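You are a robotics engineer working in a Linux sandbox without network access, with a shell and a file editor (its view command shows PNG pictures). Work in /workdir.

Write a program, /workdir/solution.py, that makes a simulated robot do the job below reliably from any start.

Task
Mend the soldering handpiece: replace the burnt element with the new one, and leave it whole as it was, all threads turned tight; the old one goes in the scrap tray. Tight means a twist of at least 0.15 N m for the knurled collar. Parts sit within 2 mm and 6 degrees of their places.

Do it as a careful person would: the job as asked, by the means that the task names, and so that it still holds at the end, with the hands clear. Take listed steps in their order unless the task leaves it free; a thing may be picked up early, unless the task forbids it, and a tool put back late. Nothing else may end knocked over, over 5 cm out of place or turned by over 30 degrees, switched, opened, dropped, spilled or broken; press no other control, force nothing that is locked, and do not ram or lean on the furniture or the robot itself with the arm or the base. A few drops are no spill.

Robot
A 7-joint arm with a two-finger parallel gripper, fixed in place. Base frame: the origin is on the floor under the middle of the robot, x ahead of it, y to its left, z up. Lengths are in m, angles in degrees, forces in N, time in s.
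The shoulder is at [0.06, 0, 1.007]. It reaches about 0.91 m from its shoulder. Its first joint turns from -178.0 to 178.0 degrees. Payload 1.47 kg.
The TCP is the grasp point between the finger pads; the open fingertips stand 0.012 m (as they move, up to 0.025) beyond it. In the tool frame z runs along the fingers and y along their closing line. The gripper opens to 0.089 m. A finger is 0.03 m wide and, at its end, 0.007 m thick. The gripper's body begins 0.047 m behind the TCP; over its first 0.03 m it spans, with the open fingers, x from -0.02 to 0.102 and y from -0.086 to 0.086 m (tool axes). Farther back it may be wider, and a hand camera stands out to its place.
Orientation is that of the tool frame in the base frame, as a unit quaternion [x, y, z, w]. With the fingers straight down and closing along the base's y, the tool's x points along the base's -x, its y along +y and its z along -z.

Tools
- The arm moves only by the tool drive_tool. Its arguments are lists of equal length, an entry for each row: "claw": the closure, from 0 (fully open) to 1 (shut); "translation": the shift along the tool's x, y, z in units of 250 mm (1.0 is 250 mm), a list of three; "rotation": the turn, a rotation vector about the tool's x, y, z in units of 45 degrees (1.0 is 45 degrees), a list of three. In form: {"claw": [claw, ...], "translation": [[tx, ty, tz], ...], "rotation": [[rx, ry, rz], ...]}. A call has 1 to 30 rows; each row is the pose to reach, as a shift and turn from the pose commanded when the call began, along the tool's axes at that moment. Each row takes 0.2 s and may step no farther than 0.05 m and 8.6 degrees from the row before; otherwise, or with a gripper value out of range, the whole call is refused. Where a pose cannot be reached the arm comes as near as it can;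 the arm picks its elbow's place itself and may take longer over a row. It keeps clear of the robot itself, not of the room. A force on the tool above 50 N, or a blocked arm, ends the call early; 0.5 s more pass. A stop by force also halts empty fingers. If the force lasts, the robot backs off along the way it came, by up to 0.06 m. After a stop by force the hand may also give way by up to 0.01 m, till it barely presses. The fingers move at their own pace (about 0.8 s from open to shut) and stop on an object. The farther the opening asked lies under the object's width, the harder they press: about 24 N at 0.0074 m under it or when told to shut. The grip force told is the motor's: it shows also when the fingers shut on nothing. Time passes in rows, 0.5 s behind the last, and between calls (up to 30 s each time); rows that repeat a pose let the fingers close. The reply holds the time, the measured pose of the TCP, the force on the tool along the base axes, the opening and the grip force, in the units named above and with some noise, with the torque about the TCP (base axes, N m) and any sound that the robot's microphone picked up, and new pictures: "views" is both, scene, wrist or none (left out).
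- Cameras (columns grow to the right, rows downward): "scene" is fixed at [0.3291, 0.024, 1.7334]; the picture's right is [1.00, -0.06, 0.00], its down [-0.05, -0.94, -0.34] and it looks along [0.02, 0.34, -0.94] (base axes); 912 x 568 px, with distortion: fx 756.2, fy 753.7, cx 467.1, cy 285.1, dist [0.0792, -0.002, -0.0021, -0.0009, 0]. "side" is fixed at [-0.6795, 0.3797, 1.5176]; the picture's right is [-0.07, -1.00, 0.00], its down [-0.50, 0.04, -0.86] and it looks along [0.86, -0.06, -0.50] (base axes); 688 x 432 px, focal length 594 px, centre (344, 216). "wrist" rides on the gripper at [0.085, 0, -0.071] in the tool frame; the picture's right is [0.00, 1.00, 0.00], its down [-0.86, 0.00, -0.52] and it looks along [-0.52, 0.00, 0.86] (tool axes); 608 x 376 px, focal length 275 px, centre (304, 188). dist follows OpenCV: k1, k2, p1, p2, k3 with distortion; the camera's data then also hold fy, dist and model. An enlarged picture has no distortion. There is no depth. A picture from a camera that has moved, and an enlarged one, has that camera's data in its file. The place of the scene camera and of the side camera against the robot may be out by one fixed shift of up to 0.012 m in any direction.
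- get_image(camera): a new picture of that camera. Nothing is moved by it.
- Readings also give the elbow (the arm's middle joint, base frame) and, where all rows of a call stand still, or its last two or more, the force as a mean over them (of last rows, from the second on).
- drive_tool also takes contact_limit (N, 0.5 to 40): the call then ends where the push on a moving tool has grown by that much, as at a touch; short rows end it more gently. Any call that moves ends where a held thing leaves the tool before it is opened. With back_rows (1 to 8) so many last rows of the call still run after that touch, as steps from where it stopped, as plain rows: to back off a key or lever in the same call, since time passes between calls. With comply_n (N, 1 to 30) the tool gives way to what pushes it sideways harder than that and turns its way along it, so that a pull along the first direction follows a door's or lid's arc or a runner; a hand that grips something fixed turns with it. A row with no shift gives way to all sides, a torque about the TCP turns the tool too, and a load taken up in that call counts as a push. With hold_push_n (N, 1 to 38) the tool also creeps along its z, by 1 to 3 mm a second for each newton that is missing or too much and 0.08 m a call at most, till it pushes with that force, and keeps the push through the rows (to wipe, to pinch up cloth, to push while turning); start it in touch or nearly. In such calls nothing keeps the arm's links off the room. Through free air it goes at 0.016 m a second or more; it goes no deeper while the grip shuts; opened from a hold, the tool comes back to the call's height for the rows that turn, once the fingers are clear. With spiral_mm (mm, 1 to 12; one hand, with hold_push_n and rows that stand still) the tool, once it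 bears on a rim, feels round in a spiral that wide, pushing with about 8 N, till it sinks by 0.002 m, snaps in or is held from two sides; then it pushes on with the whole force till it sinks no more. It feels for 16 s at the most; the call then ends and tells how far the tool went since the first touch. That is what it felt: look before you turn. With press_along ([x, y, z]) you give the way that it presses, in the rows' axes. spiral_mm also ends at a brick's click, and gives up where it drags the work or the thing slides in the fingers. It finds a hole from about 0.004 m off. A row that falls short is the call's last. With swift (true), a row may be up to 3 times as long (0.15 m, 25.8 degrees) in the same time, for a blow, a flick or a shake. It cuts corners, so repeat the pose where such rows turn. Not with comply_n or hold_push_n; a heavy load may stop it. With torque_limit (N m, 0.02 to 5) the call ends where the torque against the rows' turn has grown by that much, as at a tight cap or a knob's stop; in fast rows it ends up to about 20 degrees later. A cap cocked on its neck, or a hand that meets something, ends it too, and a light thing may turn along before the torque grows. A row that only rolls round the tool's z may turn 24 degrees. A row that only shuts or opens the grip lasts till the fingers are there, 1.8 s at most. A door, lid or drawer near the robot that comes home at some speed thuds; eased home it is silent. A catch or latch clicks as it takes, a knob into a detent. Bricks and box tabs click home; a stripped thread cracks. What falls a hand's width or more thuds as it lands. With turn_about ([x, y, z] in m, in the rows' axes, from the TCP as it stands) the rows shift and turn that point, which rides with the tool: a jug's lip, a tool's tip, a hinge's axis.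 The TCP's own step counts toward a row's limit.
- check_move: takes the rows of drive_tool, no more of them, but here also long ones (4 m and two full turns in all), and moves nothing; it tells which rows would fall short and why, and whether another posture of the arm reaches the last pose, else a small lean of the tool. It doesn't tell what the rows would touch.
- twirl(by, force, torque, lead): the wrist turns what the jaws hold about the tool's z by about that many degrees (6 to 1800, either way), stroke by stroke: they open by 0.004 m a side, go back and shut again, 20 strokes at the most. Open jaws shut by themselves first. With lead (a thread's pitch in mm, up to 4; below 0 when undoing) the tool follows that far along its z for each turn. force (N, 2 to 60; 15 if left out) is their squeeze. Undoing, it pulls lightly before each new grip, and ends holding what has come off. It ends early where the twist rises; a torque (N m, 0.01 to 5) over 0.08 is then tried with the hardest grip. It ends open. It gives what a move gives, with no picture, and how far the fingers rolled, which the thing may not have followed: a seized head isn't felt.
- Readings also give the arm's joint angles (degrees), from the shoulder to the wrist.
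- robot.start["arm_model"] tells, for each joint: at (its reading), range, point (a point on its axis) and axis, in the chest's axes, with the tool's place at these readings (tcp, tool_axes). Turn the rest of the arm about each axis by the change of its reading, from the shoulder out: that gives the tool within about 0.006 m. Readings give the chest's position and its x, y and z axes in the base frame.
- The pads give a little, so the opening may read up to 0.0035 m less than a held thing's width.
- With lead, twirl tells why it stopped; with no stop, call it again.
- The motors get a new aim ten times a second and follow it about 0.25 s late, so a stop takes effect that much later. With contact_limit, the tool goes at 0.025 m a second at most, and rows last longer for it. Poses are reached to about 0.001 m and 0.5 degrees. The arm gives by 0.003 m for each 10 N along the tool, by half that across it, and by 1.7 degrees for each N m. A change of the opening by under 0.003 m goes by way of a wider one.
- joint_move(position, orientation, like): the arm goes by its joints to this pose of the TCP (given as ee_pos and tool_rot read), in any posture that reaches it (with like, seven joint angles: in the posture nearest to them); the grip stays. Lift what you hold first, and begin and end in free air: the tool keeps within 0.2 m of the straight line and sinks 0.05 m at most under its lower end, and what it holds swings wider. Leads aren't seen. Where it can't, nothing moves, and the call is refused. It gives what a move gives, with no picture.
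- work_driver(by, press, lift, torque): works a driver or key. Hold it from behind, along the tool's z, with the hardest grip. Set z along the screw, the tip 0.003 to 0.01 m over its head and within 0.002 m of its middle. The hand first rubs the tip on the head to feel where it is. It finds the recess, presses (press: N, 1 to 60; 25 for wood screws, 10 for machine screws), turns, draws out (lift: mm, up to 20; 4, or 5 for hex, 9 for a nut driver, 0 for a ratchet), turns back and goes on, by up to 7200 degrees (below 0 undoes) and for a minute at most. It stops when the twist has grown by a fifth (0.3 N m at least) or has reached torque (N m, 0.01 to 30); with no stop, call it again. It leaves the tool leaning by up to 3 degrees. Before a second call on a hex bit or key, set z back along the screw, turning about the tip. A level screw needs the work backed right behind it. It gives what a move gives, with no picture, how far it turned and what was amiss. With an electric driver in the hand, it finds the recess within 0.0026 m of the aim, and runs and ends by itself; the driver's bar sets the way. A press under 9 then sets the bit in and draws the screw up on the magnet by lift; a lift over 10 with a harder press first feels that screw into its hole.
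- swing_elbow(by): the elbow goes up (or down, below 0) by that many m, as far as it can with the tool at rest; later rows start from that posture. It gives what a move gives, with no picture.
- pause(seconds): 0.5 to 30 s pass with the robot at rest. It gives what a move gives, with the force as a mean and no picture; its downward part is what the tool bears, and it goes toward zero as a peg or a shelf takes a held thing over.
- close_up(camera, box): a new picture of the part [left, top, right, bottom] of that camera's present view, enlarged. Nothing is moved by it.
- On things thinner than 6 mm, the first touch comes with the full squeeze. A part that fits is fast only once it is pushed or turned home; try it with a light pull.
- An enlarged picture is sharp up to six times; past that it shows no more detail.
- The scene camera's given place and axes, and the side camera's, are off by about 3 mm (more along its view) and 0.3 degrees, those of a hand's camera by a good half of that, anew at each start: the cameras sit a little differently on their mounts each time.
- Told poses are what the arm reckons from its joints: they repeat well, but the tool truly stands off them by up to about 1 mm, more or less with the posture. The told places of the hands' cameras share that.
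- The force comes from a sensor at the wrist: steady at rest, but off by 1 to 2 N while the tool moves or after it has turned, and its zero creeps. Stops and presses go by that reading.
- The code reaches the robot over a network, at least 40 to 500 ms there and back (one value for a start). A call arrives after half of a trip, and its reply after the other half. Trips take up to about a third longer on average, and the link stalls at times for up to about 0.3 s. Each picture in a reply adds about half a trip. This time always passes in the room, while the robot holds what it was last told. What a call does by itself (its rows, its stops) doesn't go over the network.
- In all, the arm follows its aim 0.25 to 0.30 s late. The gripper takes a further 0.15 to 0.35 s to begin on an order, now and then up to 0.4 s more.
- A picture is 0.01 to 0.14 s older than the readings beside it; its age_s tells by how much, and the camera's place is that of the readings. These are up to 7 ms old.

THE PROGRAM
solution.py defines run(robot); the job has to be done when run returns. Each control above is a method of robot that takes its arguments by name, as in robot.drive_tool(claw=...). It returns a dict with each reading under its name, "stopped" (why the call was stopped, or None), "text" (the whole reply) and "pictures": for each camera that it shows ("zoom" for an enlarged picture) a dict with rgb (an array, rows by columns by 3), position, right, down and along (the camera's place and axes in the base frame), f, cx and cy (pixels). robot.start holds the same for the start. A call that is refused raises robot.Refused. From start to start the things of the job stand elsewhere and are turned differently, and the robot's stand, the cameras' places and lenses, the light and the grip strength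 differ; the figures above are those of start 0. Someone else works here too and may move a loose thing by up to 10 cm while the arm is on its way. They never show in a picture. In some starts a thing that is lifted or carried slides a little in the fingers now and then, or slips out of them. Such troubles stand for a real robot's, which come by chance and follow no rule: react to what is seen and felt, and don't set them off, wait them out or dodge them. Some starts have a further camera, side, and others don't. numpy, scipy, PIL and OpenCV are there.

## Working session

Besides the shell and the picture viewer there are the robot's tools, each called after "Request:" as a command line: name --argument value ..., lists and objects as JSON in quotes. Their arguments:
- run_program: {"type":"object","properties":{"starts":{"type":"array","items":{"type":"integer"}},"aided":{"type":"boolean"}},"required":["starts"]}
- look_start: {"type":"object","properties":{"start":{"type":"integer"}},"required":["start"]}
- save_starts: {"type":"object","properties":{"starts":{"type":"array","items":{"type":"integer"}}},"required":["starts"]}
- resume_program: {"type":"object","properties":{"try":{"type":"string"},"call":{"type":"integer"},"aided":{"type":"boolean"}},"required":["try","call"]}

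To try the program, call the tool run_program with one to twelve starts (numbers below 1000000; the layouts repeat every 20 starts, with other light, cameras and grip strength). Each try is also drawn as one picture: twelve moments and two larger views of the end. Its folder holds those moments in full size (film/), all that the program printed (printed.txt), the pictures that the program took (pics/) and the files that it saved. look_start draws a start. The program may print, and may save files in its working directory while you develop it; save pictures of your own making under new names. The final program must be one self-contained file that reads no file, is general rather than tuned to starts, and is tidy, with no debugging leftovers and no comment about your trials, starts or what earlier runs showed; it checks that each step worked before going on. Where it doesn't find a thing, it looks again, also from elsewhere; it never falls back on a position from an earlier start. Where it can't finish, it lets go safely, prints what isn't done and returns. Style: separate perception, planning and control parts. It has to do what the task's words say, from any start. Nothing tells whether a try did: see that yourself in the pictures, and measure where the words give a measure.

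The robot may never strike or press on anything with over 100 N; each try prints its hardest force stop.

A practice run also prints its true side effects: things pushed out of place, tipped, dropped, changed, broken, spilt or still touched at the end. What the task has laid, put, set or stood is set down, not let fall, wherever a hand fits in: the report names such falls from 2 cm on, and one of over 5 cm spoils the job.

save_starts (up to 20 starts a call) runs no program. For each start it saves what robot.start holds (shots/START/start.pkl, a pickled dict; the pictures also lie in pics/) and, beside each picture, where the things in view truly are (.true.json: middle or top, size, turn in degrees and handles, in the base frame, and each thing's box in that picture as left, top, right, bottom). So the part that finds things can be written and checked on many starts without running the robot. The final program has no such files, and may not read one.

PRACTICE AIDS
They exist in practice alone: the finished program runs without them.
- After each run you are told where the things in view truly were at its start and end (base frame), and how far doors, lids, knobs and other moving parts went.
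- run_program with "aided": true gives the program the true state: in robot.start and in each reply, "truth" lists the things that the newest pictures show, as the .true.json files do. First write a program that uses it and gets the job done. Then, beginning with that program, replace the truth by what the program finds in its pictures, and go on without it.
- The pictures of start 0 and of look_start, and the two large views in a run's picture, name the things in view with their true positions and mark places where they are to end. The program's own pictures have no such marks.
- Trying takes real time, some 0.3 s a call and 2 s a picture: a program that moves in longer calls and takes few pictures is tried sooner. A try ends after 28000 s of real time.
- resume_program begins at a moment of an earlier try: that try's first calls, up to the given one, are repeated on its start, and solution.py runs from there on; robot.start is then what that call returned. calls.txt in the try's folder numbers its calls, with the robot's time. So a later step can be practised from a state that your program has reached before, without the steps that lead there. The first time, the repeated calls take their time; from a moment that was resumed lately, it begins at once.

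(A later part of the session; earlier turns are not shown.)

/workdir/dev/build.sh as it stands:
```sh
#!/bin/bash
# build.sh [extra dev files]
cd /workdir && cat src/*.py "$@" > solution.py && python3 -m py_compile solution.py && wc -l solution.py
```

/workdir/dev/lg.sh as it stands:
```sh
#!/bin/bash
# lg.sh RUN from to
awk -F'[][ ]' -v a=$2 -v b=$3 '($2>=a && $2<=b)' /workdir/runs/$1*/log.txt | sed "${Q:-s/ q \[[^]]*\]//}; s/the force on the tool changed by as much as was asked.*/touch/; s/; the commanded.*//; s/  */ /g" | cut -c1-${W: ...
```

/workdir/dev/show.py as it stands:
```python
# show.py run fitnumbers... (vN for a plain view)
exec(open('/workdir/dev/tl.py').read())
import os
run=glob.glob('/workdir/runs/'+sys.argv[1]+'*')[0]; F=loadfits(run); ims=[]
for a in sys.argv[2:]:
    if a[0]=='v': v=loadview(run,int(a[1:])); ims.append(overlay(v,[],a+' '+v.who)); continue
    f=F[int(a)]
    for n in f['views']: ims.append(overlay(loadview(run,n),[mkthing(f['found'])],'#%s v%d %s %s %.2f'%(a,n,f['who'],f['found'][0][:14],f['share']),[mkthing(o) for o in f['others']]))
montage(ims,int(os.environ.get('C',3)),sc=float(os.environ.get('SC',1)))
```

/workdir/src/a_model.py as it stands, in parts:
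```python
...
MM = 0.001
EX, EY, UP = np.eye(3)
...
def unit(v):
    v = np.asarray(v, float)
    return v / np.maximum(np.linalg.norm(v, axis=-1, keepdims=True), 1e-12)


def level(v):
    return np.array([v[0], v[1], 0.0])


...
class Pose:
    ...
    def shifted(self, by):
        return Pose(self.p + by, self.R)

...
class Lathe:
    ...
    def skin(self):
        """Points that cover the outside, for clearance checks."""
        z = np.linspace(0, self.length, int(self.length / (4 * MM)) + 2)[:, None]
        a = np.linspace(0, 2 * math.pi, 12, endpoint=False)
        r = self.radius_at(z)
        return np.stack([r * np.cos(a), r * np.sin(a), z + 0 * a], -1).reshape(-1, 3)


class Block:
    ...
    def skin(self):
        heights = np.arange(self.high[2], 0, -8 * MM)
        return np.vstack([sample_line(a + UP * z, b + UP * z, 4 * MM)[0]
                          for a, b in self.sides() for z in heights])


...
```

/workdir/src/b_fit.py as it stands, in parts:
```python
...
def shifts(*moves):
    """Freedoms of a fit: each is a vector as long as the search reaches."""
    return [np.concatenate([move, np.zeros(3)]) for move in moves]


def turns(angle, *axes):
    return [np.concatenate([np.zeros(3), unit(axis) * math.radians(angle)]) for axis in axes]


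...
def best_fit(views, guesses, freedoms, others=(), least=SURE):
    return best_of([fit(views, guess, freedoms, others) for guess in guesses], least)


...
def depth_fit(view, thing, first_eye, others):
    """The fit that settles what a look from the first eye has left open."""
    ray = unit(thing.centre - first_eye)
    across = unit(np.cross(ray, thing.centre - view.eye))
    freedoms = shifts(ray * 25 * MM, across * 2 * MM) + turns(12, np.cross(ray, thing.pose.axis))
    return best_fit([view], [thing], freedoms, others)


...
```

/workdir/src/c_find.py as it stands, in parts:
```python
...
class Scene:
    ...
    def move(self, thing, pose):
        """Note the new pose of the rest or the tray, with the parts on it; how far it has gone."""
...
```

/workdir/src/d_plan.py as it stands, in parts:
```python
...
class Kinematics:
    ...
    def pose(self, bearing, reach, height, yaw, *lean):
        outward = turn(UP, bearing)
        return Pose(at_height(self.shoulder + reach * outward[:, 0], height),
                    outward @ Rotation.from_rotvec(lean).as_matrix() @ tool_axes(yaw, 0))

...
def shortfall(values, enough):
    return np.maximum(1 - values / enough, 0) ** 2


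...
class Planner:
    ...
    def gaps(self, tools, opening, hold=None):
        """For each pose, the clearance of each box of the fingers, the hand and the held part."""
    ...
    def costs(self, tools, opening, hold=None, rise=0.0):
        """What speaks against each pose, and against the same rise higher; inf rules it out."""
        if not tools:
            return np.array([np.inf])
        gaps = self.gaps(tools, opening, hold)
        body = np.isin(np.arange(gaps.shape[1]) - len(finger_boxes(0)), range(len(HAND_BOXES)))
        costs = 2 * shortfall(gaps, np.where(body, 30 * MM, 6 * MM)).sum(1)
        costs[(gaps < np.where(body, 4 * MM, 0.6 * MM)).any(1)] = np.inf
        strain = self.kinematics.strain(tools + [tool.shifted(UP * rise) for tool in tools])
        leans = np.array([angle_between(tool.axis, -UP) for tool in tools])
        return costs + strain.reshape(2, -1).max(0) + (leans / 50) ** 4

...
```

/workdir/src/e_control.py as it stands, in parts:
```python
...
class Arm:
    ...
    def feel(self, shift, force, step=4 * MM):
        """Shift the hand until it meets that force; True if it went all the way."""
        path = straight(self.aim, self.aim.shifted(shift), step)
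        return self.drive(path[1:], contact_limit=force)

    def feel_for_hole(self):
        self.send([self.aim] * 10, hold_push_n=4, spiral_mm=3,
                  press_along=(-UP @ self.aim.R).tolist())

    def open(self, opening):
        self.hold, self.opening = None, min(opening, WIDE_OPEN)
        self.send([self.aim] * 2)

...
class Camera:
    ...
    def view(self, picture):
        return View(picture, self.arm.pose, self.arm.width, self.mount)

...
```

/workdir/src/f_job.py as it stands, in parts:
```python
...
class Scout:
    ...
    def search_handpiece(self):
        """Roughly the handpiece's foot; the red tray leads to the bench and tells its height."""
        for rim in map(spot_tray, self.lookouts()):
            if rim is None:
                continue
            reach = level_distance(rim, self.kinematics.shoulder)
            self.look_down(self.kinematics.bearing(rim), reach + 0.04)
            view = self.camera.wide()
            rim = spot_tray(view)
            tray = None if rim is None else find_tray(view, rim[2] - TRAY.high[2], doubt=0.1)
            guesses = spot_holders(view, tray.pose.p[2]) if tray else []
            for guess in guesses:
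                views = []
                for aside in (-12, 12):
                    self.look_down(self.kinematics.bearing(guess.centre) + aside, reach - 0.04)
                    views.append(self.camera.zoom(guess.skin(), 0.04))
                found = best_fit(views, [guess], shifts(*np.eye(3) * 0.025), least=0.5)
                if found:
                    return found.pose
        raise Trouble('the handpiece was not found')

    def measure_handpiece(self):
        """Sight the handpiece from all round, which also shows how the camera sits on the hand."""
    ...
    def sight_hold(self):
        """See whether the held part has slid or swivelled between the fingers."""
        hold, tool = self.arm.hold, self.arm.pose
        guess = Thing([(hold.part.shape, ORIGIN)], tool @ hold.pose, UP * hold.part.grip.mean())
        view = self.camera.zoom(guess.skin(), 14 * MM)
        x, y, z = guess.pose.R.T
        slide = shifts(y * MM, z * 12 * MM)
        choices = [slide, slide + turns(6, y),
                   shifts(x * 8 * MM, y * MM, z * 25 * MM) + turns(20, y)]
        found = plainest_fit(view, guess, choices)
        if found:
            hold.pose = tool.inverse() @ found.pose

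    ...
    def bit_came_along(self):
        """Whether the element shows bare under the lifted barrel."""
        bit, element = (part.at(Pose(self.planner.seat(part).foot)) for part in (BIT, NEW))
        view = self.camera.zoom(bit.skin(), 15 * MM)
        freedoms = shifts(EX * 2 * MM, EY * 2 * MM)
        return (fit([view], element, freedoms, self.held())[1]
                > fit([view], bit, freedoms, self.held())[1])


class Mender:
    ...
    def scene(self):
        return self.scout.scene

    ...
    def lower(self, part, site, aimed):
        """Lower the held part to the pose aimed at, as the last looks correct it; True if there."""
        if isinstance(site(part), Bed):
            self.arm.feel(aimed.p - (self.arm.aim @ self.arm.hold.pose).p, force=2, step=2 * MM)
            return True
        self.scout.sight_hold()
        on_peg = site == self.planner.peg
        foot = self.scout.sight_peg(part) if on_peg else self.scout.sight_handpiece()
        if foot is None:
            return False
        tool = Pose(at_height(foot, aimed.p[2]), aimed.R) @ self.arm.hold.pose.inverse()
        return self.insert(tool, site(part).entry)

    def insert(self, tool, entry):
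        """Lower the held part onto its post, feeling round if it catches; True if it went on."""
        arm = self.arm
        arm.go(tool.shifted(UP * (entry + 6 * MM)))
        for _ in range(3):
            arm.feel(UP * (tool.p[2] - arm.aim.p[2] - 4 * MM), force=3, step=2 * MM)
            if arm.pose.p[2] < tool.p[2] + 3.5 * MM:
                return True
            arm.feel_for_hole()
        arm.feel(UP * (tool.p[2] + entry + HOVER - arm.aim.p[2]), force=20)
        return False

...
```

```bash
cd /workdir; dev/lg.sh 014_start0 165 180; dev/lg.sh 014_start0 204 212; echo; dev/lg.sh 014_start23 172 180;  dev/lg.sh 014_start23 296 304; C=3 python3 dev/show.py 014_start0 $(dev/lg.sh 014_start0 169 169 | grep -o 'FIT#[0-9]*' | cut -c5- | tail -1) $(grep bit_came runs/014_start0/log.txt | grep -o 'FIT#[0-9]*' | cut -c5-) $(grep depth_fit runs/014_start0/log.txt | grep -o 'FIT#[0-9]*' | cut -c5- | tail -3 | head -2)
```

```text
[166 402s] feel<approach 14 tip [276.1 435.6 802.5] F [0.0, 0.0, -0.1] Mz 0.0 w 0.0095 
[167 402s] FIT#62 sight_hold<lower soldering bit [41] share 0.90 at [276.31 435.82 788.41] moved [-0.25 0.21 -0.23] 0.0deg tilt 0.5 TRUTH err [ 1.31 -0.38 -5.6 ] tilt 0 0.1s
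[167 402s] FIT#63 sight_hold<lower soldering bit [41] share 0.89 at [276.1 435.55 788.6 ] moved [-0.25 0.21 -0.03] 0.9deg tilt 0.6 TRUTH err [ 1.31 -0.38 -5.4 ] tilt 0 0.1s
[167 402s] FIT#64 sight_hold<lower soldering bit [41] share 0.89 at [276.14 435.6 788.7 ] moved [-0.18 0.28 0.07] 1.0deg tilt 0.7 TRUTH err [ 1.38 -0.31 -5.3 ] tilt 0 0.1s
[169 402s] FIT#65 sight_peg<lower rest [42, 43] share 0.88 at [296.52 451.9 740.89] moved [-0.53 0.1 0. ] 0.3deg tilt 0.0 0.6s
[170 405s] go<insert 3 tip [275.5 435.4 788.7] F [-0.1, 0.1, -0.1] Mz 0.0 w 0.0095 
[171 407s] feel<insert 13 tip [275.8 435.8 781.1] F [0.0, 0.1, -0.3] Mz -0.01 w 0.0095 stopped in row 6: touch
[172 427s] feel_for_hole<insert 10 tip [270.8 435.2 766.4] F [0.9, 1.8, 2.5] Mz 0.0 w 0.0095 
[173 428s] feel<insert 2 tip [270.3 435.1 766.4] F [1.1, 1.1, 1.1] Mz -0.01 w 0.0095 stopped in row 2: touch
[174 430s] open<release 2 tip [269. 434.9 766.4] F [-0.1, -0.1, 0.0] Mz 0.0 w 0.0239 
[175 432s] go<rise 9 tip [269.3 435. 860.8] F [-0.1, 0.0, 0.0] Mz 0.0 w 0.0239 
[175 432s] >> locate soldering bit
[176 432s] FIT#66 free_fit<examine soldering bit [44] share 0.92 at [268.2 434.89 750.84] moved [-2.12 -0.5 -1.47] 0.6deg tilt 0.4 TRUTH err [ 0.25 -0.32 -1.17] tilt 0 0.3s
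[177 437s] travel<examine 17 tip [252.4 466.4 863.5] F [0.1, -0.3, -0.2] Mz 0.01 w 0.0239 
[178 437s] FIT#67 depth_fit<examine soldering bit [45] share 0.94 at [268.11 434.76 751.89] moved [0.06 0.03 1.05] 0.4deg tilt 0.4 TRUTH err [ 0.3 -0.29 -0.11] tilt 0 0.2s
[178 437s] >> take soldering bit peg 
[179 439s] open<take 2 tip [252.4 466.3 863.4] F [0.1, -0.4, 0.0] Mz 0.02 w 0.0239 
[180 445s] travel<approach 20 tip [267.9 434.6 860.5] F [0.0, -0.1, -0.2] Mz 0.01 w 0.0239 
[204 496s] feel<approach 14 tip [268.7 435.5 802.8] F [0.0, 0.0, -0.2] Mz 0.01 w 0.0095 
[205 496s] FIT#88 sight_hold<lower soldering bit [56] share 0.88 at [268.73 435.47 788.41] moved [ 0.01 -0.01 -0.05] 0.0deg tilt 0.4 TRUTH err [ 0.84 -0.62 -6.59] tilt 0 0.1s
[205 496s] FIT#89 sight_hold<lower soldering bit [56] share 0.88 at [268.99 435.71 788.33] moved [-0. 0. -0.13] 0.9deg tilt 0.9 TRUTH err [ 0.83 -0.61 -6.67] tilt 0 0.0s
[205 496s] FIT#90 sight_hold<lower soldering bit [56] share 0.90 at [269.74 436.3 789.76] moved [1.1 0.9 1.3] 0.3deg tilt 0.5 TRUTH err [ 1.94 0.29 -5.24] tilt 0 0.0s
[207 496s] FIT#91 sight_peg<lower rest [57, 58] share 0.91 at [290.59 452.22 740.89] moved [0.35 0.49 0. ] 0.1deg tilt 0.0 0.5s
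[208 499s] go<insert 3 tip [268.8 435.8 788.7] F [0.1, -0.1, -0.1] Mz 0.0 w 0.0095 
[209 501s] feel<insert 13 tip [268.9 435.6 780.1] F [0.0, -0.3, -0.2] Mz 0.0 w 0.0095 stopped in row 7: touch
[210 505s] feel_for_hole<insert 10 tip [269.1 435.5 766.1] F [-0.1, -0.1, 0.5] Mz 0.0 w 0.0095 stopped in row 10: it sank and bears again, or is held from two sides
[211 506s] feel<insert 2 tip [269.1 435.3 766.1] F [-0.1, -0.3, 0.5] Mz 0.0 w 0.0095 stopped in row 2: touch
[212 508s] open<release 2 tip [269.1 435.3 766.2] F [0.1, 0.0, 0.1] Mz 0.0 w 0.0239 

[172 403s] feel<approach 14 tip [358.3 532.5 801.8] F [-0.3, 0.3, 0.1] Mz 0.0 w 0.0101 
[173 403s] FIT#62 sight_hold<lower soldering bit [41] share 0.93 at [359. 532.03 787.88] moved [ 0.06 -0.02 0.04] 0.0deg tilt 0.2 TRUTH err [ 0.93 -1.03 -6.12] tilt 0 0.1s
[173 403s] FIT#63 sight_hold<lower soldering bit [41] share 0.92 at [358.93 531.88 788.01] moved [ 0.04 -0.02 0.17] 0.4deg tilt 0.2 TRUTH err [ 0.92 -1.03 -5.99] tilt 0 0.1s
[173 403s] FIT#64 sight_hold<lower soldering bit [41] share 0.93 at [359.2 532.6 789.44] moved [0.44 1.03 1.59] 1.3deg tilt 1.1 TRUTH err [ 1.32 0.02 -4.57] tilt 0 0.1s
[175 403s] FIT#65 sight_peg<lower rest [42, 43] share 0.96 at [362.78 557.32 740.21] moved [-0.5 -0.23 0. ] 0.1deg tilt 0.0 0.5s
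[176 406s] go<insert 3 tip [357.8 532.3 788. ] F [0.0, 0.3, -0.4] Mz 0.0 w 0.0101 
[177 408s] feel<insert 13 tip [357.1 532. 779.9] F [-0.2, -0.8, -0.4] Mz 0.01 w 0.0101 stopped in row 6: touch
[178 411s] feel_for_hole<insert 10 tip [357.1 531.9 765.8] F [0.0, -0.1, 0.4] Mz 0.0 w 0.0101 stopped in row 10: it sank and bears again, or is held from two sides
[179 412s] feel<insert 2 tip [357.1 531.9 765.8] F [0.1, 0.0, 0.5] Mz 0.01 w 0.0101 stopped in row 2: touch
[180 414s] open<release 2 tip [357.1 531.9 765.8] F [0.0, -0.1, -0.2] Mz 0.0 w 0.0239 
[297 646s] feel<approach 1 tip [381.2 636.1 865.2] F [0.0, 0.0, -0.1] Mz 0.0 w 0.0412 
[298 646s] FIT#119 sight_part<reach_for collar [79] share 0.99 at [377.49 636.51 752.21] moved [-0.85 0.72 0. ] 0.0deg tilt 0.0 TRUTH err [ 0.49 -0.49 0.11] tilt 0 0.2s
[298 646s] FIT#120 sight_part<reach_for collar [79] share 1.00 at [377.42 635.99 752.21] moved [-0.89 0.47 0. ] 2.0deg tilt 2.0 TRUTH err [ 0.45 -0.73 0.11] tilt 0 0.2s
[299 648s] go<reach_down 3 tip [381.2 637.2 865.2] F [-0.1, -0.1, -0.1] Mz 0.02 w 0.0412 
[300 654s] feel<reach_down 27 tip [380.6 637.3 761.4] F [0.0, -0.4, 0.1] Mz 0.02 w 0.0412 
[301 656s] open<grip 2 tip [381.3 637.7 761.1] F [-0.3, 0.1, 0.2] Mz -0.02 w 0.0275 
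[301 656s] >> lift collar
[302 658s] lift<bring 7 tip [380.7 637.2 783.5] F [0.3, -0.2, -0.3] Mz 0.02 w 0.0275 
[302 658s] >> place collar seat
[303 658s] FIT#121 sight_hold<place collar [80] share 0.85 at [377.69 635.83 776.17] moved [ 0.13 -0.76 1.86] 0.0deg tilt 0.1 TRUTH err [ 0.69 -0.15 2.67] tilt 0 0.1s
[303 658s] FIT#122 sight_hold<place collar [80] share 0.87 at [378.07 635.9 775.91] moved [ 0.13 -0.76 1.59] 2.6deg tilt 2.6 TRUTH err [ 0.69 -0.15 2.4 ] tilt 0 0.2s
[303 658s] FIT#123 sight_hold<place collar [80] share 0.92 at [376.93 635.69 774.17] moved [-0.58 -0.89 -0.14] 0.3deg tilt 0.3 TRUTH err [-0.03 -0.28 0.67] tilt 0 0.1s
[303 658s] PRINT Trouble: there is no room for the hand.
[303 658s] >> free_hand
[303 658s] >> place collar spare
[304 658s] FIT#124 sight_hold<place collar [81] share 0.87 at [378.06 635.99 775.72] moved [-0.01 0.08 -0.19] 0.0deg tilt 2.6 TRUTH err [ 0.68 -0.07 2.21] tilt 0 0.1s
[304 658s] FIT#125 sight_hold<place collar [81] share 0.86 at [378.03 635.98 775.74] moved [-0.01 0.08 -0.16] 0.2deg tilt 2.4 TRUTH err [ 0.68 -0.07 2.24] tilt 0 0.1s
[304 658s] FIT#126 sight_hold<place collar [81] share 0.92 at [377.02 635.79 774.19] moved [-0.65 -0.04 -1.71] 2.8deg tilt 0.2 TRUTH err [ 0.04 -0.19 0.69] tilt 0 0.1s
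```

View /workdir/m.png

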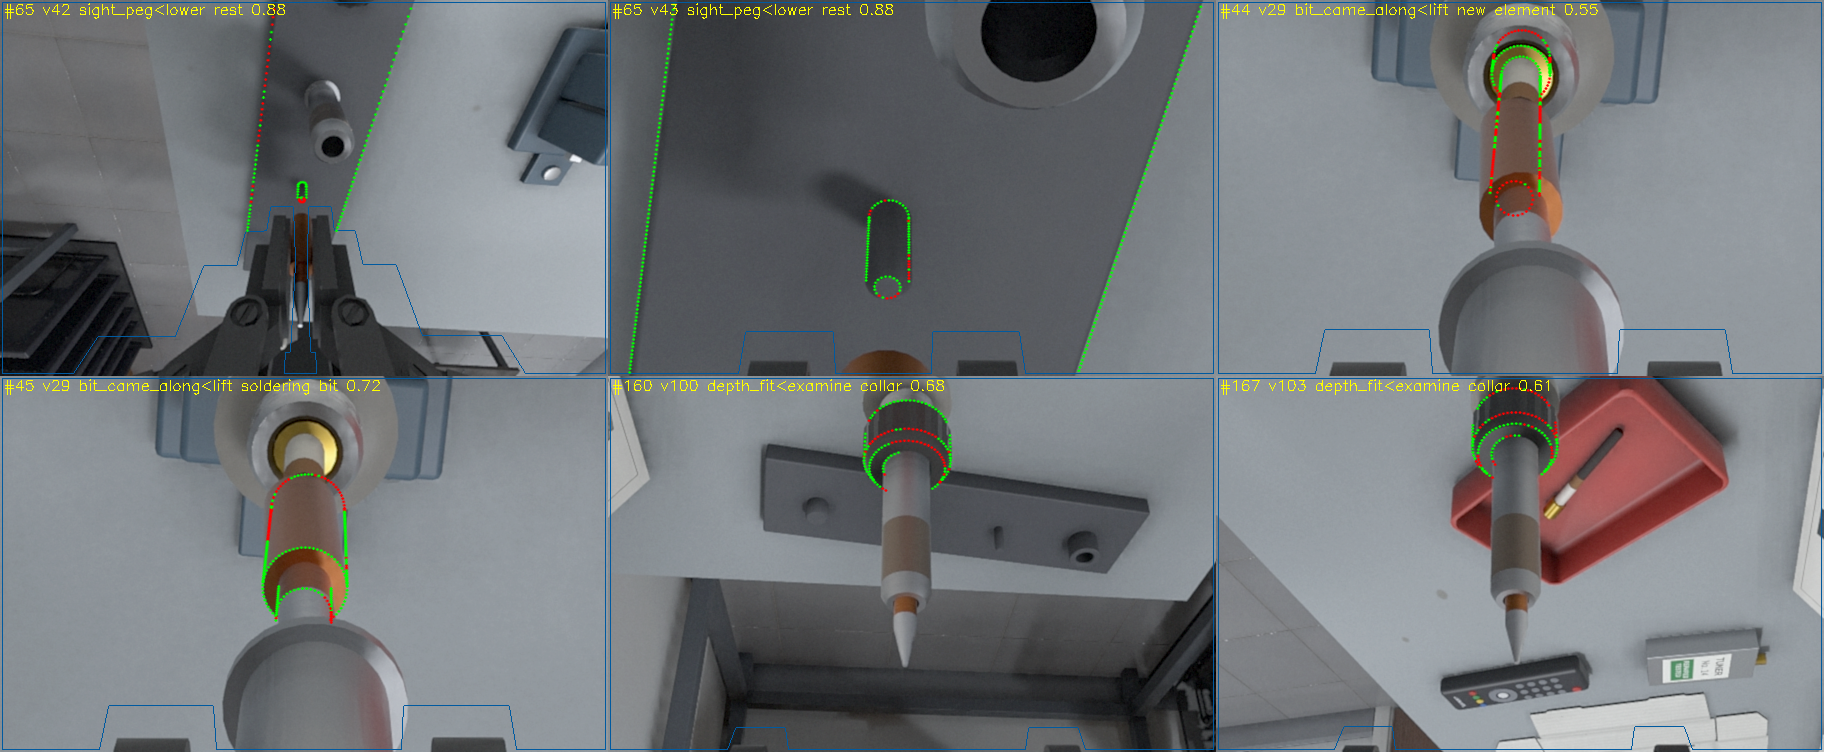

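```bash
cd /workdir; dev/lg.sh 014_start0 267 275|cut -c1-130; dev/lg.sh 014_start23 238 245 |cut -c1-130; dev/lg.sh 014_start0 121 136 | cut -c1-100; grep CAL runs/014*/log.txt
python3 - <<'EOF'
p='/workdir/src/f_job.py'; s=open(p).read()
s=s.replace('''        for _ in range(3):
            arm.feel(UP * (tool.p[2] - arm.aim.p[2] - 4 * MM), force=3, step=2 * MM)
            if arm.pose.p[2] < tool.p[2] + 3.5 * MM:
                return True
            arm.feel_for_hole()
''','''        for _ in range(6):
            before = arm.pose.p[2]
            arm.feel(UP * (tool.p[2] - arm.aim.p[2] - 4 * MM), force=3, step=2 * MM)
            if arm.pose.p[2] < tool.p[2] + 3.5 * MM:
                return True
            if arm.pose.p[2] > before - MM:
                arm.feel_for_hole()
''')
s=s.replace('''        slide = shifts(y * MM, z * 12 * MM)
        choices = [slide, slide + turns(6, y),
''','''        choices = [shifts(x * MM, y * MM),
                   shifts(x * MM, y * MM, z * 12 * MM) + turns(6, y),
''')
s=s.replace('''        freedoms = shifts(EX * 2 * MM, EY * 2 * MM)
        return (fit''','''        freedoms = shifts(EX * 3 * MM, EY * 3 * MM) + turns(4, EX, EY)
        return (fit''')
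s=s.replace('''            if found:
                first, first_eye = found, view.eye
''','''            if found:
                first, first_eye = found, view.eye
                doubt = unit(found.centre - view.eye) * 12 * MM
                points = np.vstack([found.skin() - doubt, found.skin() + doubt])
''')
s=s.replace('''        return self.insert(tool, site(part).entry)
''','''        if not self.insert(tool, site(part).entry):
            return False
        if on_peg:
            rest = self.scene.rest
            self.scene.move(rest, rest.pose.shifted(level(self.arm.pose.p - tool.p) / 2))
        return True
''') if 0 else s
open(p,'w').write(s)
p='/workdir/src/d_plan.py'; s=open(p).read()
s=s.replace('''        costs = 2 * shortfall(gaps, np.where(body, 30 * MM, 6 * MM)).sum(1)
        costs[(gaps < np.where(body, 4 * MM, 0.6 * MM)).any(1)] = np.inf
''','''        costs = (2 * shortfall(gaps, np.where(body, 30 * MM, 6 * MM)).sum(1)
                 + 10 * shortfall(gaps[:, body], 12 * MM).sum(1))
        costs[(gaps < np.where(body, 2 * MM, 0.6 * MM)).any(1)] = np.inf
''')
open(p,'w').write(s)
p='/workdir/src/b_fit.py'; s=open(p).read()
s=s.replace("    return best_fit([view], [thing], freedoms, others)\n","    return best_fit([view], [thing], freedoms, others, least=0.55)\n")
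open(p,'w').write(s)
EOF
```

```text
[267 620s] feel<reach_down 12 tip [429.4 370.5 883.2] F [0.0, 0.1, 0.2] Mz 0.0 w 0.02 
[268 622s] open<grip 2 tip [429.2 370.8 883.4] F [-0.3, 0.6, 0.1] Mz 0.02 w 0.0059 
[269 624s] feel<push_home 11 tip [429.3 371. 883.4] F [-0.4, 0.4, 0.4] Mz 0.0 w 0.0059 stopped in row 8: touch
[270 625s] open<release 2 tip [429.3 371. 883.4] F [-0.1, -0.1, -0.1] Mz 0.0 w 0.02 
[271 627s] open<grip 2 tip [429.2 371. 883.4] F [0.1, 0.0, -0.1] Mz 0.01 w 0.0059 
[272 629s] feel<push_home 11 tip [429.3 371. 883.4] F [0.0, 0.0, 0.1] Mz 0.01 w 0.0059 stopped in row 5: touch
[273 631s] feel<push_home 11 tip [429.3 371.1 883.4] F [-0.5, 0.0, 0.6] Mz -0.01 w 0.0059 stopped in row 8: touch
[274 633s] open<release 2 tip [429.3 371.1 883.4] F [-0.1, 0.0, 0.1] Mz 0.0 w 0.02 
[275 635s] go<rise 6 tip [429.4 370.3 931.3] F [0.0, -0.1, 0.0] Mz 0.0 w 0.02 
[275 635s] >> bring soldering bit seat
[275 635s] >> take soldering bit seat 
[238 529s] feel<reach_down 12 tip [463.5 548. 882.5] F [-0.2, 0.1, 0.0] Mz -0.01 w 0.02 
[239 530s] open<grip 2 tip [463.5 548.1 882.5] F [-0.1, -0.1, 0.2] Mz 0.0 w 0.0059 
[240 533s] feel<push_home 11 tip [463.5 548.3 882.5] F [-0.3, 0.3, 0.4] Mz -0.02 w 0.0059 stopped in row 10: touch
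[241 535s] open<release 2 tip [463.5 548.3 882.5] F [-0.1, 0.4, 0.2] Mz -0.02 w 0.02 
[242 536s] open<grip 2 tip [463.5 548.3 882.5] F [0.3, 0.3, 0.0] Mz 0.0 w 0.0059 
[243 538s] feel<push_home 11 tip [463.5 548.3 882.5] F [-0.3, -0.1, -0.2] Mz -0.01 w 0.0059 stopped in row 6: touch
[244 541s] feel<push_home 11 tip [463.6 548.4 882.5] F [0.1, 0.0, 0.5] Mz -0.02 w 0.0059 stopped in row 10: touch
[245 543s] open<release 2 tip [463.7 548.4 882.4] F [-0.1, 0.3, 0.5] Mz 0.0 w 0.02 
[121 311s] feel<reach_down 18 tip [430. 370.7 888.8] F [0.1, -0.1, 0.0] Mz 0.0 w 0.0288 
[122 313s] open<grip 2 tip [430.1 370.6 888.8] F [0.1, 0.1, 0.1] Mz 0.0 w 0.0144 
[122 313s] >> lift barrel
[123 315s] lift<bring 7 tip [429.1 369.9 895.1] F [-0.1, 0.3, -0.5] Mz 0.0 w 0.0144 
[124 317s] lift<bring 7 tip [428.3 370.8 901.8] F [0.1, 0.1, -0.3] Mz 0.0 w 0.0144 
[125 319s] lift<bring 7 tip [430.3 371.2 908.1] F [-0.6, -0.3, -0.8] Mz 0.0 w 0.0144 
[126 322s] lift<bring 7 tip [430.1 370.5 914.6] F [-2.1, 0.7, -1.0] Mz 0.01 w 0.0144 
[127 324s] lift<bring 7 tip [429.6 369.8 922.2] F [-0.3, 1.4, -0.7] Mz 0.01 w 0.0144 
[128 326s] lift<bring 7 tip [428.2 370.4 929.5] F [0.1, -0.1, -0.4] Mz 0.0 w 0.0144 
[129 328s] lift<bring 7 tip [429.1 371.6 936.6] F [0.1, 0.1, -0.3] Mz 0.0 w 0.0144 
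[130 330s] lift<bring 7 tip [430.6 371. 943.4] F [-1.0, -0.2, -0.5] Mz 0.01 w 0.0144 
[131 332s] lift<bring 7 tip [430.5 369.9 949.6] F [-1.0, 0.5, 0.2] Mz 0.03 w 0.0144 
[132 335s] lift<bring 7 tip [428.6 369.6 957.5] F [0.0, 0.2, -0.3] Mz -0.01 w 0.0144 
[133 337s] lift<bring 7 tip [428.6 370.6 964.4] F [-0.1, -0.1, -0.1] Mz 0.0 w 0.0144 
[134 339s] lift<bring 7 tip [429.5 372.2 971.4] F [-0.1, 0.1, -0.4] Mz 0.0 w 0.0144 
[135 341s] lift<bring 7 tip [431.4 370.8 977.4] F [-0.1, 0.0, -0.3] Mz 0.0 w 0.0144 
[136 343s] lift<bring 7 tip [430.1 369.5 984.6] F [0.0, -0.3, -0.6] Mz 0.01 w 0.0144 
runs/014_start0/log.txt:[22 47s] CAL [428.88 371.01 852.89] mount [-0.21  1.38 -0.04]
runs/014_start23/log.txt:[22 46s] CAL [463.69 547.62 852.21] mount [ 1.64  0.83 -0.22]
```

```bash
cd /workdir; sed -i '/arm.grip(arm.release())/d' src/f_job.py; bash dev/build.sh dev/hook.py
```

```text
1986 solution.py
```

Request:
run_program --starts '[24,26,29,30,34,35,39]' --aided true

```text
start 24: the program ran to its end; ended at 837 s after 312 calls; force stops 0; side effects: none; picture: runs/015_start24/film.png
truly, at the start (base frame, m): copper soldering bit middle [0.286, 0.442, 0.91], turned -45.0 degrees; steel barrel middle [0.286, 0.442, 0.885], turned -45.0 degrees; new element middle [0.15, 0.484, 0.787], turned -47.0 degrees; knurled collar middle [0.286, 0.442, 0.853], turned -45.0 degrees; scrap top [0.412, 0.361, 0.744], turned -67.0 degrees
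truly, at the end (base frame, m): copper soldering bit middle [0.286, 0.442, 0.91], turned -45.0 degrees; steel barrel middle [0.286, 0.442, 0.885], turned -45.0 degrees; new element middle [0.15, 0.484, 0.787], turned -47.0 degrees; knurled collar middle [0.286, 0.442, 0.857], turned 118.0 degrees; scrap top [0.412, 0.361, 0.744], turned -67.0 degrees; black peg rest middle [0.209, 0.538, 0.756], turned -47.0 degrees; scrap tray middle [0.412, 0.361, 0.754], turned -67.0 degrees; leaflet middle [0.476, 0.621, 0.873], turned -46.0 degrees
truly, parts that move: white return box inner wall turns from 90 (shut) to 0 (open) degrees: -0 at the start, -0 to -0 on the way, -0 at the end; white return box left front ear turns from 90 (shut) to 0 (open) degrees: -0 at the start, -0 to -0 on the way, -0 at the end; white return box wall top turns from 90 (shut) to 0 (open) degrees: -0 at the start, -0 to -0 on the way, -0 at the end; white return box front wall turns from 90 (shut) to 0 (open) degrees: -0 at the start, -0 to -0 on the way, -0 at the end
Trouble: the handpiece did not show from close by.
Trouble: the handpiece did not show from close by.
Trouble: the handpiece did not show from close by.
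Trouble: the handpiece did not show from close by.
Trouble: the arm fell short of its aim.
Trouble: the arm fell short of its aim.
Trouble: the arm fell short of its aim.
Trouble: the arm fell short of its aim.
Trouble: the arm fell short of its aim.
Trouble: the arm fell short of its aim.
Trouble: the arm fell short of its aim.
Trouble: the arm fell short of its aim.
Not done: take the collar off; take the barrel off; take the bit off; lay the burnt element in the scrap tray; put the new element in; push the new element home; put the bit on; put the barrel on; screw the collar tight; check the scrap tray.

start 26: the program ran to its end; ended at 1423 s after 436 calls; force stops 0; side effects: none; picture: runs/015_start26/film.png
truly, at the start (base frame, m): copper soldering bit middle [0.392, 0.548, 0.91], turned -45.0 degrees; steel barrel middle [0.392, 0.548, 0.885], turned -45.0 degrees; new element middle [0.176, 0.585, 0.787], turned -67.0 degrees; knurled collar middle [0.392, 0.548, 0.853], turned -45.0 degrees; scrap top [0.512, 0.417, 0.744], turned -73.0 degrees; black peg rest middle [0.25, 0.616, 0.756], turned -67.0 degrees
truly, at the end (base frame, m): copper soldering bit middle [0.392, 0.548, 0.91], turned 18.0 degrees; steel barrel middle [0.527, 0.443, 0.777], turned -53.0 degrees; new element middle [0.135, 0.631, 0.787], turned -83.0 degrees; knurled collar middle [0.29, 0.672, 0.76], turned 67.0 degrees; burnt element middle [0.392, 0.548, 0.875], turned -45.0 degrees; scrap top [0.512, 0.417, 0.744], turned -73.0 degrees; black peg rest middle [0.213, 0.65, 0.756], turned -76.0 degrees; scrap tray middle [0.512, 0.417, 0.754], turned -73.0 degrees; leaflet middle [0.598, 0.692, 0.873], turned -45.0 degrees
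truly, parts that move: white return box inner wall turns from 90 (shut) to 0 (open) degrees: -0 at the start, -0 to -0 on the way, -0 at the end; white return box wall top turns from 90 (shut) to 0 (open) degrees: -0 at the start, -0 to -0 on the way, -0 at the end; white return box front wall turns from 90 (shut) to 0 (open) degrees: -0 at the start, -0 to -0 on the way, -0 at the end; white return box left front ear turns from 90 (shut) to 0 (open) degrees: -0 at the start, -0 to -0 on the way, -0 at the end; white return box right front ear turns from 90 (shut) to 0 (open) degrees: -0 at the start, -0 to -0 on the way, -0 at the end
Trouble: there is no room for the hand.
Trouble: the barrel does not go on.
Trouble: the barrel was not found.
Trouble: the arm fell short of its aim.
Trouble: the arm fell short of its aim.
Trouble: the arm fell short of its aim.
Trouble: the arm fell short of its aim.
Trouble: the arm fell short of its aim.
Trouble: the arm fell short of its aim.
Not done: take the barrel off; take the bit off; lay the burnt element in the scrap tray; put the new element in; push the new element home; put the bit on; put the barrel on; screw the collar tight; check the scrap tray.

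start 29: the program ran to its end; ended at 869 s after 391 calls; force stops 0; side effects: none; picture: runs/015_start29/film.png
truly, at the start (base frame, m): copper soldering bit middle [0.428, 0.371, 0.91], turned -45.0 degrees; steel barrel middle [0.428, 0.371, 0.885], turned -45.0 degrees; new element middle [0.194, 0.367, 0.787], turned -52.0 degrees; knurled collar middle [0.428, 0.371, 0.853], turned -45.0 degrees; scrap top [0.343, 0.306, 0.744], turned -153.0 degrees; black peg rest middle [0.257, 0.417, 0.756], turned -52.0 degrees; scrap tray middle [0.343, 0.306, 0.754], turned -153.0 degrees
truly, at the end (base frame, m): copper soldering bit middle [0.428, 0.371, 0.91], turned 7.0 degrees; steel barrel middle [0.428, 0.371, 0.885], turned -45.0 degrees; new element middle [0.428, 0.371, 0.875], turned -93.0 degrees; knurled collar middle [0.428, 0.371, 0.853], turned -35.0 degrees; burnt element middle [0.343, 0.307, 0.748], turned -50.0 degrees; scrap top [0.343, 0.306, 0.744], turned -153.0 degrees; scrap tray middle [0.343, 0.306, 0.754], turned -153.0 degrees; black peg rest middle [0.257, 0.417, 0.756], turned -52.0 degrees; leaflet middle [0.625, 0.468, 0.873], turned -45.0 degrees
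truly, parts that move: white return box inner wall turns from 90 (shut) to 0 (open) degrees: -0 at the start, -0 to -0 on the way, -0 at the end; white return box wall top turns from 90 (shut) to 0 (open) degrees: -0 at the start, -0 to -0 on the way, -0 at the end; white return box front wall turns from 90 (shut) to 0 (open) degrees: -0 at the start, -0 to -0 on the way, -0 at the end
The handpiece is mended.

start 30: the program ran to its end; ended at 915 s after 432 calls; force stops 0; side effects: none; picture: runs/015_start30/film.png
truly, at the start (base frame, m): copper soldering bit middle [0.357, 0.371, 0.91], turned -45.0 degrees; steel barrel middle [0.357, 0.371, 0.885], turned -45.0 degrees; new element middle [0.194, 0.336, 0.787], turned -20.0 degrees; knurled collar middle [0.357, 0.371, 0.853], turned -45.0 degrees; scrap top [0.406, 0.247, 0.744], turned -44.0 degrees; scrap tray middle [0.406, 0.247, 0.754], turned -44.0 degrees; leaflet middle [0.542, 0.539, 0.873], turned -41.0 degrees; black peg rest middle [0.221, 0.411, 0.756], turned -20.0 degrees
truly, at the end (base frame, m): copper soldering bit middle [0.357, 0.371, 0.91], turned -31.0 degrees; steel barrel middle [0.358, 0.371, 0.885], turned -47.0 degrees; new element middle [0.357, 0.371, 0.875], turned -10.0 degrees; knurled collar middle [0.357, 0.371, 0.853], turned 47.0 degrees; burnt element middle [0.406, 0.248, 0.748], turned 42.0 degrees; scrap top [0.406, 0.247, 0.744], turned -44.0 degrees; scrap tray middle [0.406, 0.247, 0.754], turned -44.0 degrees; remote control middle [0.537, 0.049, 0.748], turned -41.0 degrees; repaired tuner middle [0.649, 0.164, 0.749], turned -50.0 degrees; leaflet middle [0.542, 0.539, 0.873], turned -41.0 degrees; black peg rest middle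 [0.22, 0.411, 0.756], turned -20.0 degrees; white return box inner wall middle [0.662, 0.031, 0.741], turned to -0.0 degrees (shut 90.0, open 0.0)
truly, parts that move: white return box inner wall turns from 90 (shut) to 0 (open) degrees: -0 at the start, -0 to -0 on the way, -0 at the end; white return box wall top turns from 90 (shut) to 0 (open) degrees: -0 at the start, -0 to -0 on the way, -0 at the end; white return box front wall turns from 90 (shut) to 0 (open) degrees: -0 at the start, -0 to -0 on the way, -0 at the end; white return box left front ear turns from 90 (shut) to 0 (open) degrees: -0 at the start, -0 to -0 on the way, -0 at the end; white return box right front ear turns from 90 (shut) to 0 (open) degrees: -0 at the start, -0 to -0 on the way, -0 at the end
The handpiece is mended.

start 34: the program ran to its end; ended at 931 s after 391 calls; force stops 0; side effects: none; picture: runs/015_start34/film.png
truly, at the start (base frame, m): copper soldering bit middle [0.357, 0.513, 0.91], turned -45.0 degrees; steel barrel middle [0.357, 0.513, 0.885], turned -45.0 degrees; new element middle [0.204, 0.509, 0.787], turned -54.0 degrees; knurled collar middle [0.357, 0.513, 0.853], turned -45.0 degrees; scrap top [0.371, 0.344, 0.744], turned -37.0 degrees
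truly, at the end (base frame, m): copper soldering bit middle [0.358, 0.513, 0.91], turned 18.0 degrees; steel barrel middle [0.358, 0.513, 0.885], turned -63.0 degrees; new element middle [0.357, 0.513, 0.875], turned -63.0 degrees; knurled collar middle [0.357, 0.513, 0.853], turned -119.0 degrees; burnt element middle [0.372, 0.345, 0.748], turned 134.0 degrees; scrap top [0.371, 0.344, 0.744], turned -37.0 degrees; scrap tray middle [0.371, 0.344, 0.754], turned -37.0 degrees; remote control middle [0.537, 0.191, 0.748], turned -41.0 degrees; black peg rest middle [0.268, 0.556, 0.756], turned -54.0 degrees; repaired tuner middle [0.649, 0.305, 0.749], turned -50.0 degrees; leaflet middle [0.576, 0.654, 0.873], turned -46.0 degrees; white return box inner wall middle [0.662, 0.173, 0.741], turned to -0.0 degrees (shut 90.0, open 0.0)
truly, parts that move: white return box inner wall turns from 90 (shut) to 0 (open) degrees: -0 at the start, -0 to -0 on the way, -0 at the end; white return box wall top turns from 90 (shut) to 0 (open) degrees: -0 at the start, -0 to -0 on the way, -0 at the end; white return box front wall turns from 90 (shut) to 0 (open) degrees: -0 at the start, -0 to -0 on the way, -0 at the end; white return box left front ear turns from 90 (shut) to 0 (open) degrees: -0 at the start, -0 to -0 on the way, -0 at the end; white return box right front ear turns from 90 (shut) to 0 (open) degrees: -0 at the start, -0 to -0 on the way, -0 at the end
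The handpiece is mended.

start 35: the program ran to its end; ended at 13 s after 10 calls; force stops 0; side effects: none; picture: runs/015_start35/film.png
truly, at the start (base frame, m): copper soldering bit middle [0.499, 0.442, 0.91], turned -45.0 degrees; steel barrel middle [0.499, 0.442, 0.885], turned -45.0 degrees; new element middle [0.361, 0.43, 0.787], turned -43.0 degrees; knurled collar middle [0.499, 0.442, 0.853], turned -45.0 degrees; scrap top [0.576, 0.378, 0.744], turned -14.0 degrees
truly, at the end (base frame, m): copper soldering bit middle [0.499, 0.442, 0.91], turned -45.0 degrees; steel barrel middle [0.499, 0.442, 0.885], turned -45.0 degrees; new element middle [0.361, 0.43, 0.787], turned -43.0 degrees; knurled collar middle [0.499, 0.442, 0.853], turned -45.0 degrees; scrap top [0.576, 0.378, 0.744], turned -14.0 degrees; remote control middle [0.679, 0.12, 0.748], turned -41.0 degrees
Trouble: the arm fell short of its aim.
Trouble: the arm fell short of its aim.
Trouble: the arm fell short of its aim.
Trouble: the arm fell short of its aim.
Trouble: the arm fell short of its aim.
Trouble: the arm fell short of its aim.
Trouble: the arm fell short of its aim.
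Trouble: the arm fell short of its aim.
Not done: find the things; take the collar off; take the barrel off; take the bit off; lay the burnt element in the scrap tray; put the new element in; push the new element home; put the bit on; put the barrel on; screw the collar tight; check the scrap tray.

start 39: the program ran to its end; ended at 957 s after 458 calls; force stops 0; side effects: none; picture: runs/015_start39/film.png
truly, at the start (base frame, m): copper soldering bit middle [0.286, 0.442, 0.91], turned -45.0 degrees; steel barrel middle [0.286, 0.442, 0.885], turned -45.0 degrees; new element middle [0.044, 0.461, 0.787], turned -56.0 degrees; knurled collar middle [0.286, 0.442, 0.853], turned -45.0 degrees; scrap top [0.178, 0.359, 0.744], turned 155.0 degrees; remote control middle [0.467, 0.12, 0.748], turned -41.0 degrees; repaired tuner middle [0.579, 0.234, 0.749], turned -50.0 degrees; white return box inner wall middle [0.591, 0.102, 0.741], turned to -0.0 degrees (shut 90.0, open 0.0)
truly, at the end (base frame, m): steel barrel middle [0.286, 0.442, 0.885], turned -39.0 degrees; new element middle [0.286, 0.442, 0.875], turned -85.0 degrees; knurled collar middle [0.286, 0.442, 0.853], turned -57.0 degrees; burnt element middle [0.178, 0.359, 0.748], turned -19.0 degrees; scrap top [0.178, 0.359, 0.744], turned 155.0 degrees; scrap tray middle [0.178, 0.359, 0.754], turned 155.0 degrees; black peg rest middle [0.111, 0.504, 0.756], turned -57.0 degrees; leaflet middle [0.468, 0.625, 0.873], turned -45.0 degrees
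truly, parts that move: white return box inner wall turns from 90 (shut) to 0 (open) degrees: -0 at the start, -0 to -0 on the way, -0 at the end; white return box wall top turns from 90 (shut) to 0 (open) degrees: -0 at the start, -0 to -0 on the way, -0 at the end; white return box front wall turns from 90 (shut) to 0 (open) degrees: -0 at the start, -0 to -0 on the way, -0 at the end; white return box left front ear turns from 90 (shut) to 0 (open) degrees: -0 at the start, -0 to -0 on the way, -0 at the end
The handpiece is mended.
```

```bash
cd /workdir; python3 dev/dig.py 015
```

```text
015_start24 s57 m26 m38 m29 m38 m27 
  !! @18 Trouble: the handpiece did not show from close by. FREE_HAND@18 s56 m33 m32 m29 m37 m27 
  !! @37 Trouble: the handpiece did not show from close by. FREE_HAND@37 s57 m36 m36 m28 m35 m25 
  !! @56 Trouble: the handpiece did not show from close by. FREE_HAND@56 s54 m35 m37 m28 m41 m24 
  !! @75 Trouble: the handpiece did not show from close by. FREE_HAND@75 s81 m94 m95 m79 m95 m83 f93 d98 
  @108 collar peg: 
  !! @119 Trouble: the arm fell short of its aim. FREE_HAND@119 RESURVEY@121 f91 d63 
  @135 collar peg: 
  !! @146 Trouble: the arm fell short of its aim. FREE_HAND@146 RESURVEY@148 f94 d67 
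  @162 collar peg: 
  !! @173 Trouble: the arm fell short of its aim. FREE_HAND@173 RESURVEY@175 f91 d69 
  @189 collar peg: 
  !! @200 Trouble: the arm fell short of its aim. FREE_HAND@200 RESURVEY@202 f93 d71 
  @216 collar peg: 
  !! @227 Trouble: the arm fell short of its aim. FREE_HAND@227 RESURVEY@229 f89 d67 
  @243 collar peg: 
  !! @254 Trouble: the arm fell short of its aim. FREE_HAND@254 RESURVEY@256 f93 d66 
  @270 collar peg: 
  !! @281 Trouble: the arm fell short of its aim. FREE_HAND@281 RESURVEY@283 f90 d66 
  @297 collar peg: 
  !! @308 Trouble: the arm fell short of its aim. FREE_HAND@308 
  !! @310 Not done: take the collar off; take the barrel off; take the bit off; lay the burnt element in the scrap tray; put the new element in; push the new element home; put the bit on; put the barrel on; screw the collar tight; check the scrap tray. FREE_HAND@310 836s cpu145
015_start26 s0 s52 m87 m74 m72 m83 m81 f97 d91 
  @36 collar peg: H87 
  !! @102 Trouble: there is no room for the hand. FREE_HAND@102 SPARE H88 RESURVEY@106 f81 d60 
  @120 collar peg: H91 H90 G82 f99 d86 
  @192 barrel peg: P91 B71 B90 H92 H80 G83 SPIRAL@227 SPIRAL@229 SPIRAL@231 SPIRAL@233 SPIRAL@235 RESURVEY@236 H92 H91 G74 SPIRAL@258 SPIRAL@260 SPIRAL@262 SPIRAL@264 SPIRAL@266 RESURVEY@267 H99 H94 G72 SPIRAL@289 SPIRAL@291 SPIRAL@293 SPIRAL@295 SPIRAL@297 RESURVEY@298 H97 H89 G70 SPIRAL@320 SPIRAL@322 SPIRAL@324 SPIRAL@326 SPIRAL@328 RESURVEY@329 
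  !! @339 Trouble: the barrel does not go on. FREE_HAND@339 SPARE H96 RESURVEY@344 f75 d33 f33 d16 f32 d28 f31 f58 f18 SEARCH_BENCH@368 f17 f21 f17 f46 f24 f24 f59 f32 f6 f2 f28 f36 f33 f23 f5 
  !! @394 Trouble: the barrel was not found. FREE_HAND@394 RESURVEY@396 
  !! @407 Trouble: the arm fell short of its aim. FREE_HAND@407 RESURVEY@409 
  !! @412 Trouble: the arm fell short of its aim. FREE_HAND@412 RESURVEY@414 
  !! @417 Trouble: the arm fell short of its aim. FREE_HAND@417 RESURVEY@419 
  !! @422 Trouble: the arm fell short of its aim. FREE_HAND@422 RESURVEY@424 
  !! @427 Trouble: the arm fell short of its aim. FREE_HAND@427 RESURVEY@429 
  !! @432 Trouble: the arm fell short of its aim. FREE_HAND@432 
  !! @434 Not done: take the barrel off; take the bit off; lay the burnt element in the scrap tray; put the new element in; push the new element home; put the bit on; put the barrel on; screw the collar tight; check the scrap tray. FREE_HAND@434 1423s cpu132
015_start29 s78 m88 m92 m74 m92 m79 f95 d95 
  @32 collar peg: H97 H97 G83 f88 d88 
  @111 barrel peg: P90 B75 B94 H90 H84 G86 f95 d95 
  @149 soldering bit peg: P97 H82 H83 G87 f97 d91 
  @173 burnt element scrap: P88 <pop> H90 f83 d73 
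  @195 new element seat: P94 H85 H87 S78 <snap> f89 d91 PUSH_HOME@218 
  @218 new element seat: P94 
  @231 soldering bit seat: P95 H91 H86 S77 f96 d97 
  @255 barrel seat: P97 H94 H92 S61 f87 d89 
  @279 collar seat: P100 H94 H91 S75 SPIRAL@298 f95 d71 SCREW_COLLAR@304 t.00 t-0.00 t.04 t.03 t.05 t.05 t.04 t.04 t.05 t.03 t.05 t.03 t.02 t.09 t.03 t.02 t.04 t.35 t.34 t.01 f89 d63 RESURVEY@375 f82 d80 
  @389 burnt element scrap: 
  !! @389 The handpiece is mended. FREE_HAND@389 869s cpu75
015_start30 s79 m95 m94 m84 m94 m83 f95 d97 
  @32 collar peg: H96 H98 G94 f87 d88 
  @136 barrel peg: P95 B72 B92 H93 H91 G88 f87 d96 
  @174 soldering bit peg: P99 H82 H94 G97 f95 d88 
  @198 burnt element scrap: P88 <pop> H94 f92 d84 
  @220 new element seat: P93 H94 H94 S80 <snap> f99 d94 PUSH_HOME@244 
  @244 new element seat: P97 <pop> <snap> 
  @257 soldering bit seat: P93 H92 H90 S75 f92 d96 
  @280 barrel seat: P98 H90 H92 S74 f92 d90 
  @304 collar seat: P99 H95 H96 S86 f96 d65 SCREW_COLLAR@327 t.01 t.02 t.03 t.00 t.06 t.02 t.03 t.01 t-0.00 t.00 t.03 t-0.00 t-0.00 t-0.00 t-0.00 t.02 t-0.01 t.22 t.37 t.37 t.02 f90 d61 RESURVEY@416 f86 d82 
  @430 burnt element scrap: 
  !! @430 The handpiece is mended. FREE_HAND@430 915s cpu73
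015_start34 s75 m93 m92 m80 m95 m81 f98 d96 
  @32 collar peg: H88 H93 G66 f97 d83 
  @113 barrel peg: P92 B67 B88 H91 H78 G83 f89 d94 
  @151 soldering bit peg: P97 H67 H90 G90 f94 d89 
  @175 burnt element scrap: P88 <pop> H89 f91 d85 
  @197 new element seat: P93 H91 H95 S80 <snap> f89 d92 PUSH_HOME@220 
  @220 new element seat: P95 
  @233 soldering bit seat: P91 H86 H90 S76 f97 d93 
  @256 barrel seat: P93 H82 H89 S64 SPIRAL@276 f92 d84 
  @282 collar seat: P99 H86 H94 S74 f90 d57 SCREW_COLLAR@305 t.21 t.17 t.24 t.21 t.16 t.14 t.19 t.20 t.24 t.24 t.31 t.35 t-0.03 f82 d57 RESURVEY@375 f90 d82 
  @389 burnt element scrap: 
  !! @389 The handpiece is mended. FREE_HAND@389 931s cpu77
015_start35 
  !! @3 Trouble: the arm fell short of its aim. FREE_HAND@3 
  !! @4 Trouble: the arm fell short of its aim. FREE_HAND@4 
  !! @5 Trouble: the arm fell short of its aim. FREE_HAND@5 
  !! @6 Trouble: the arm fell short of its aim. FREE_HAND@6 
  !! @7 Trouble: the arm fell short of its aim. FREE_HAND@7 
  !! @8 Trouble: the arm fell short of its aim. FREE_HAND@8 
  !! @9 Trouble: the arm fell short of its aim. FREE_HAND@9 
  !! @10 Trouble: the arm fell short of its aim. FREE_HAND@10 
  !! @10 Not done: find the things; take the collar off; take the barrel off; take the bit off; lay the burnt element in the scrap tray; put the new element in; push the new element home; put the bit on; put the barrel on; screw the collar tight; check the scrap tray. FREE_HAND@10 13s cpu0
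015_start39 s0 s84 m95 m95 m84 m95 m85 f98 d97 
  @38 collar peg: H95 H93 G77 f100 d89 
  @137 barrel peg: P95 B59 B93 H95 H88 G82 f96 d86 
  @175 soldering bit peg: P98 H84 H88 G81 f97 d94 
  @199 burnt element scrap: P89 <pop> H93 f90 d81 
  @222 new element seat: P93 H95 H94 S79 <snap> f98 d90 PUSH_HOME@246 
  @246 new element seat: P94 
  @259 soldering bit seat: P97 H88 H91 S79 f92 d96 
  @282 barrel seat: P94 H91 H95 S74 f86 d95 
  @306 collar seat: P100 H89 H94 S94 f92 d66 SCREW_COLLAR@330 t.10 t.05 t.08 t.08 t.09 t.10 t.09 t.07 t.10 t.05 t.08 t.07 t.02 t.06 t.03 t.06 t.08 t-0.01 t-0.05 t-0.02 t-0.02 t-0.03 t-0.02 t-0.06 t-0.00 t-0.04 t-0.04 t-0.04 t-0.01 t-0.00 t.02 t.02 t-0.03 t-0.05 t.32 t.35 t-0.01 f95 d63 RESURVEY@442 f88 d81 
  @456 burnt element scrap: 
  !! @456 The handpiece is mended. FREE_HAND@456 956s cpu76
```

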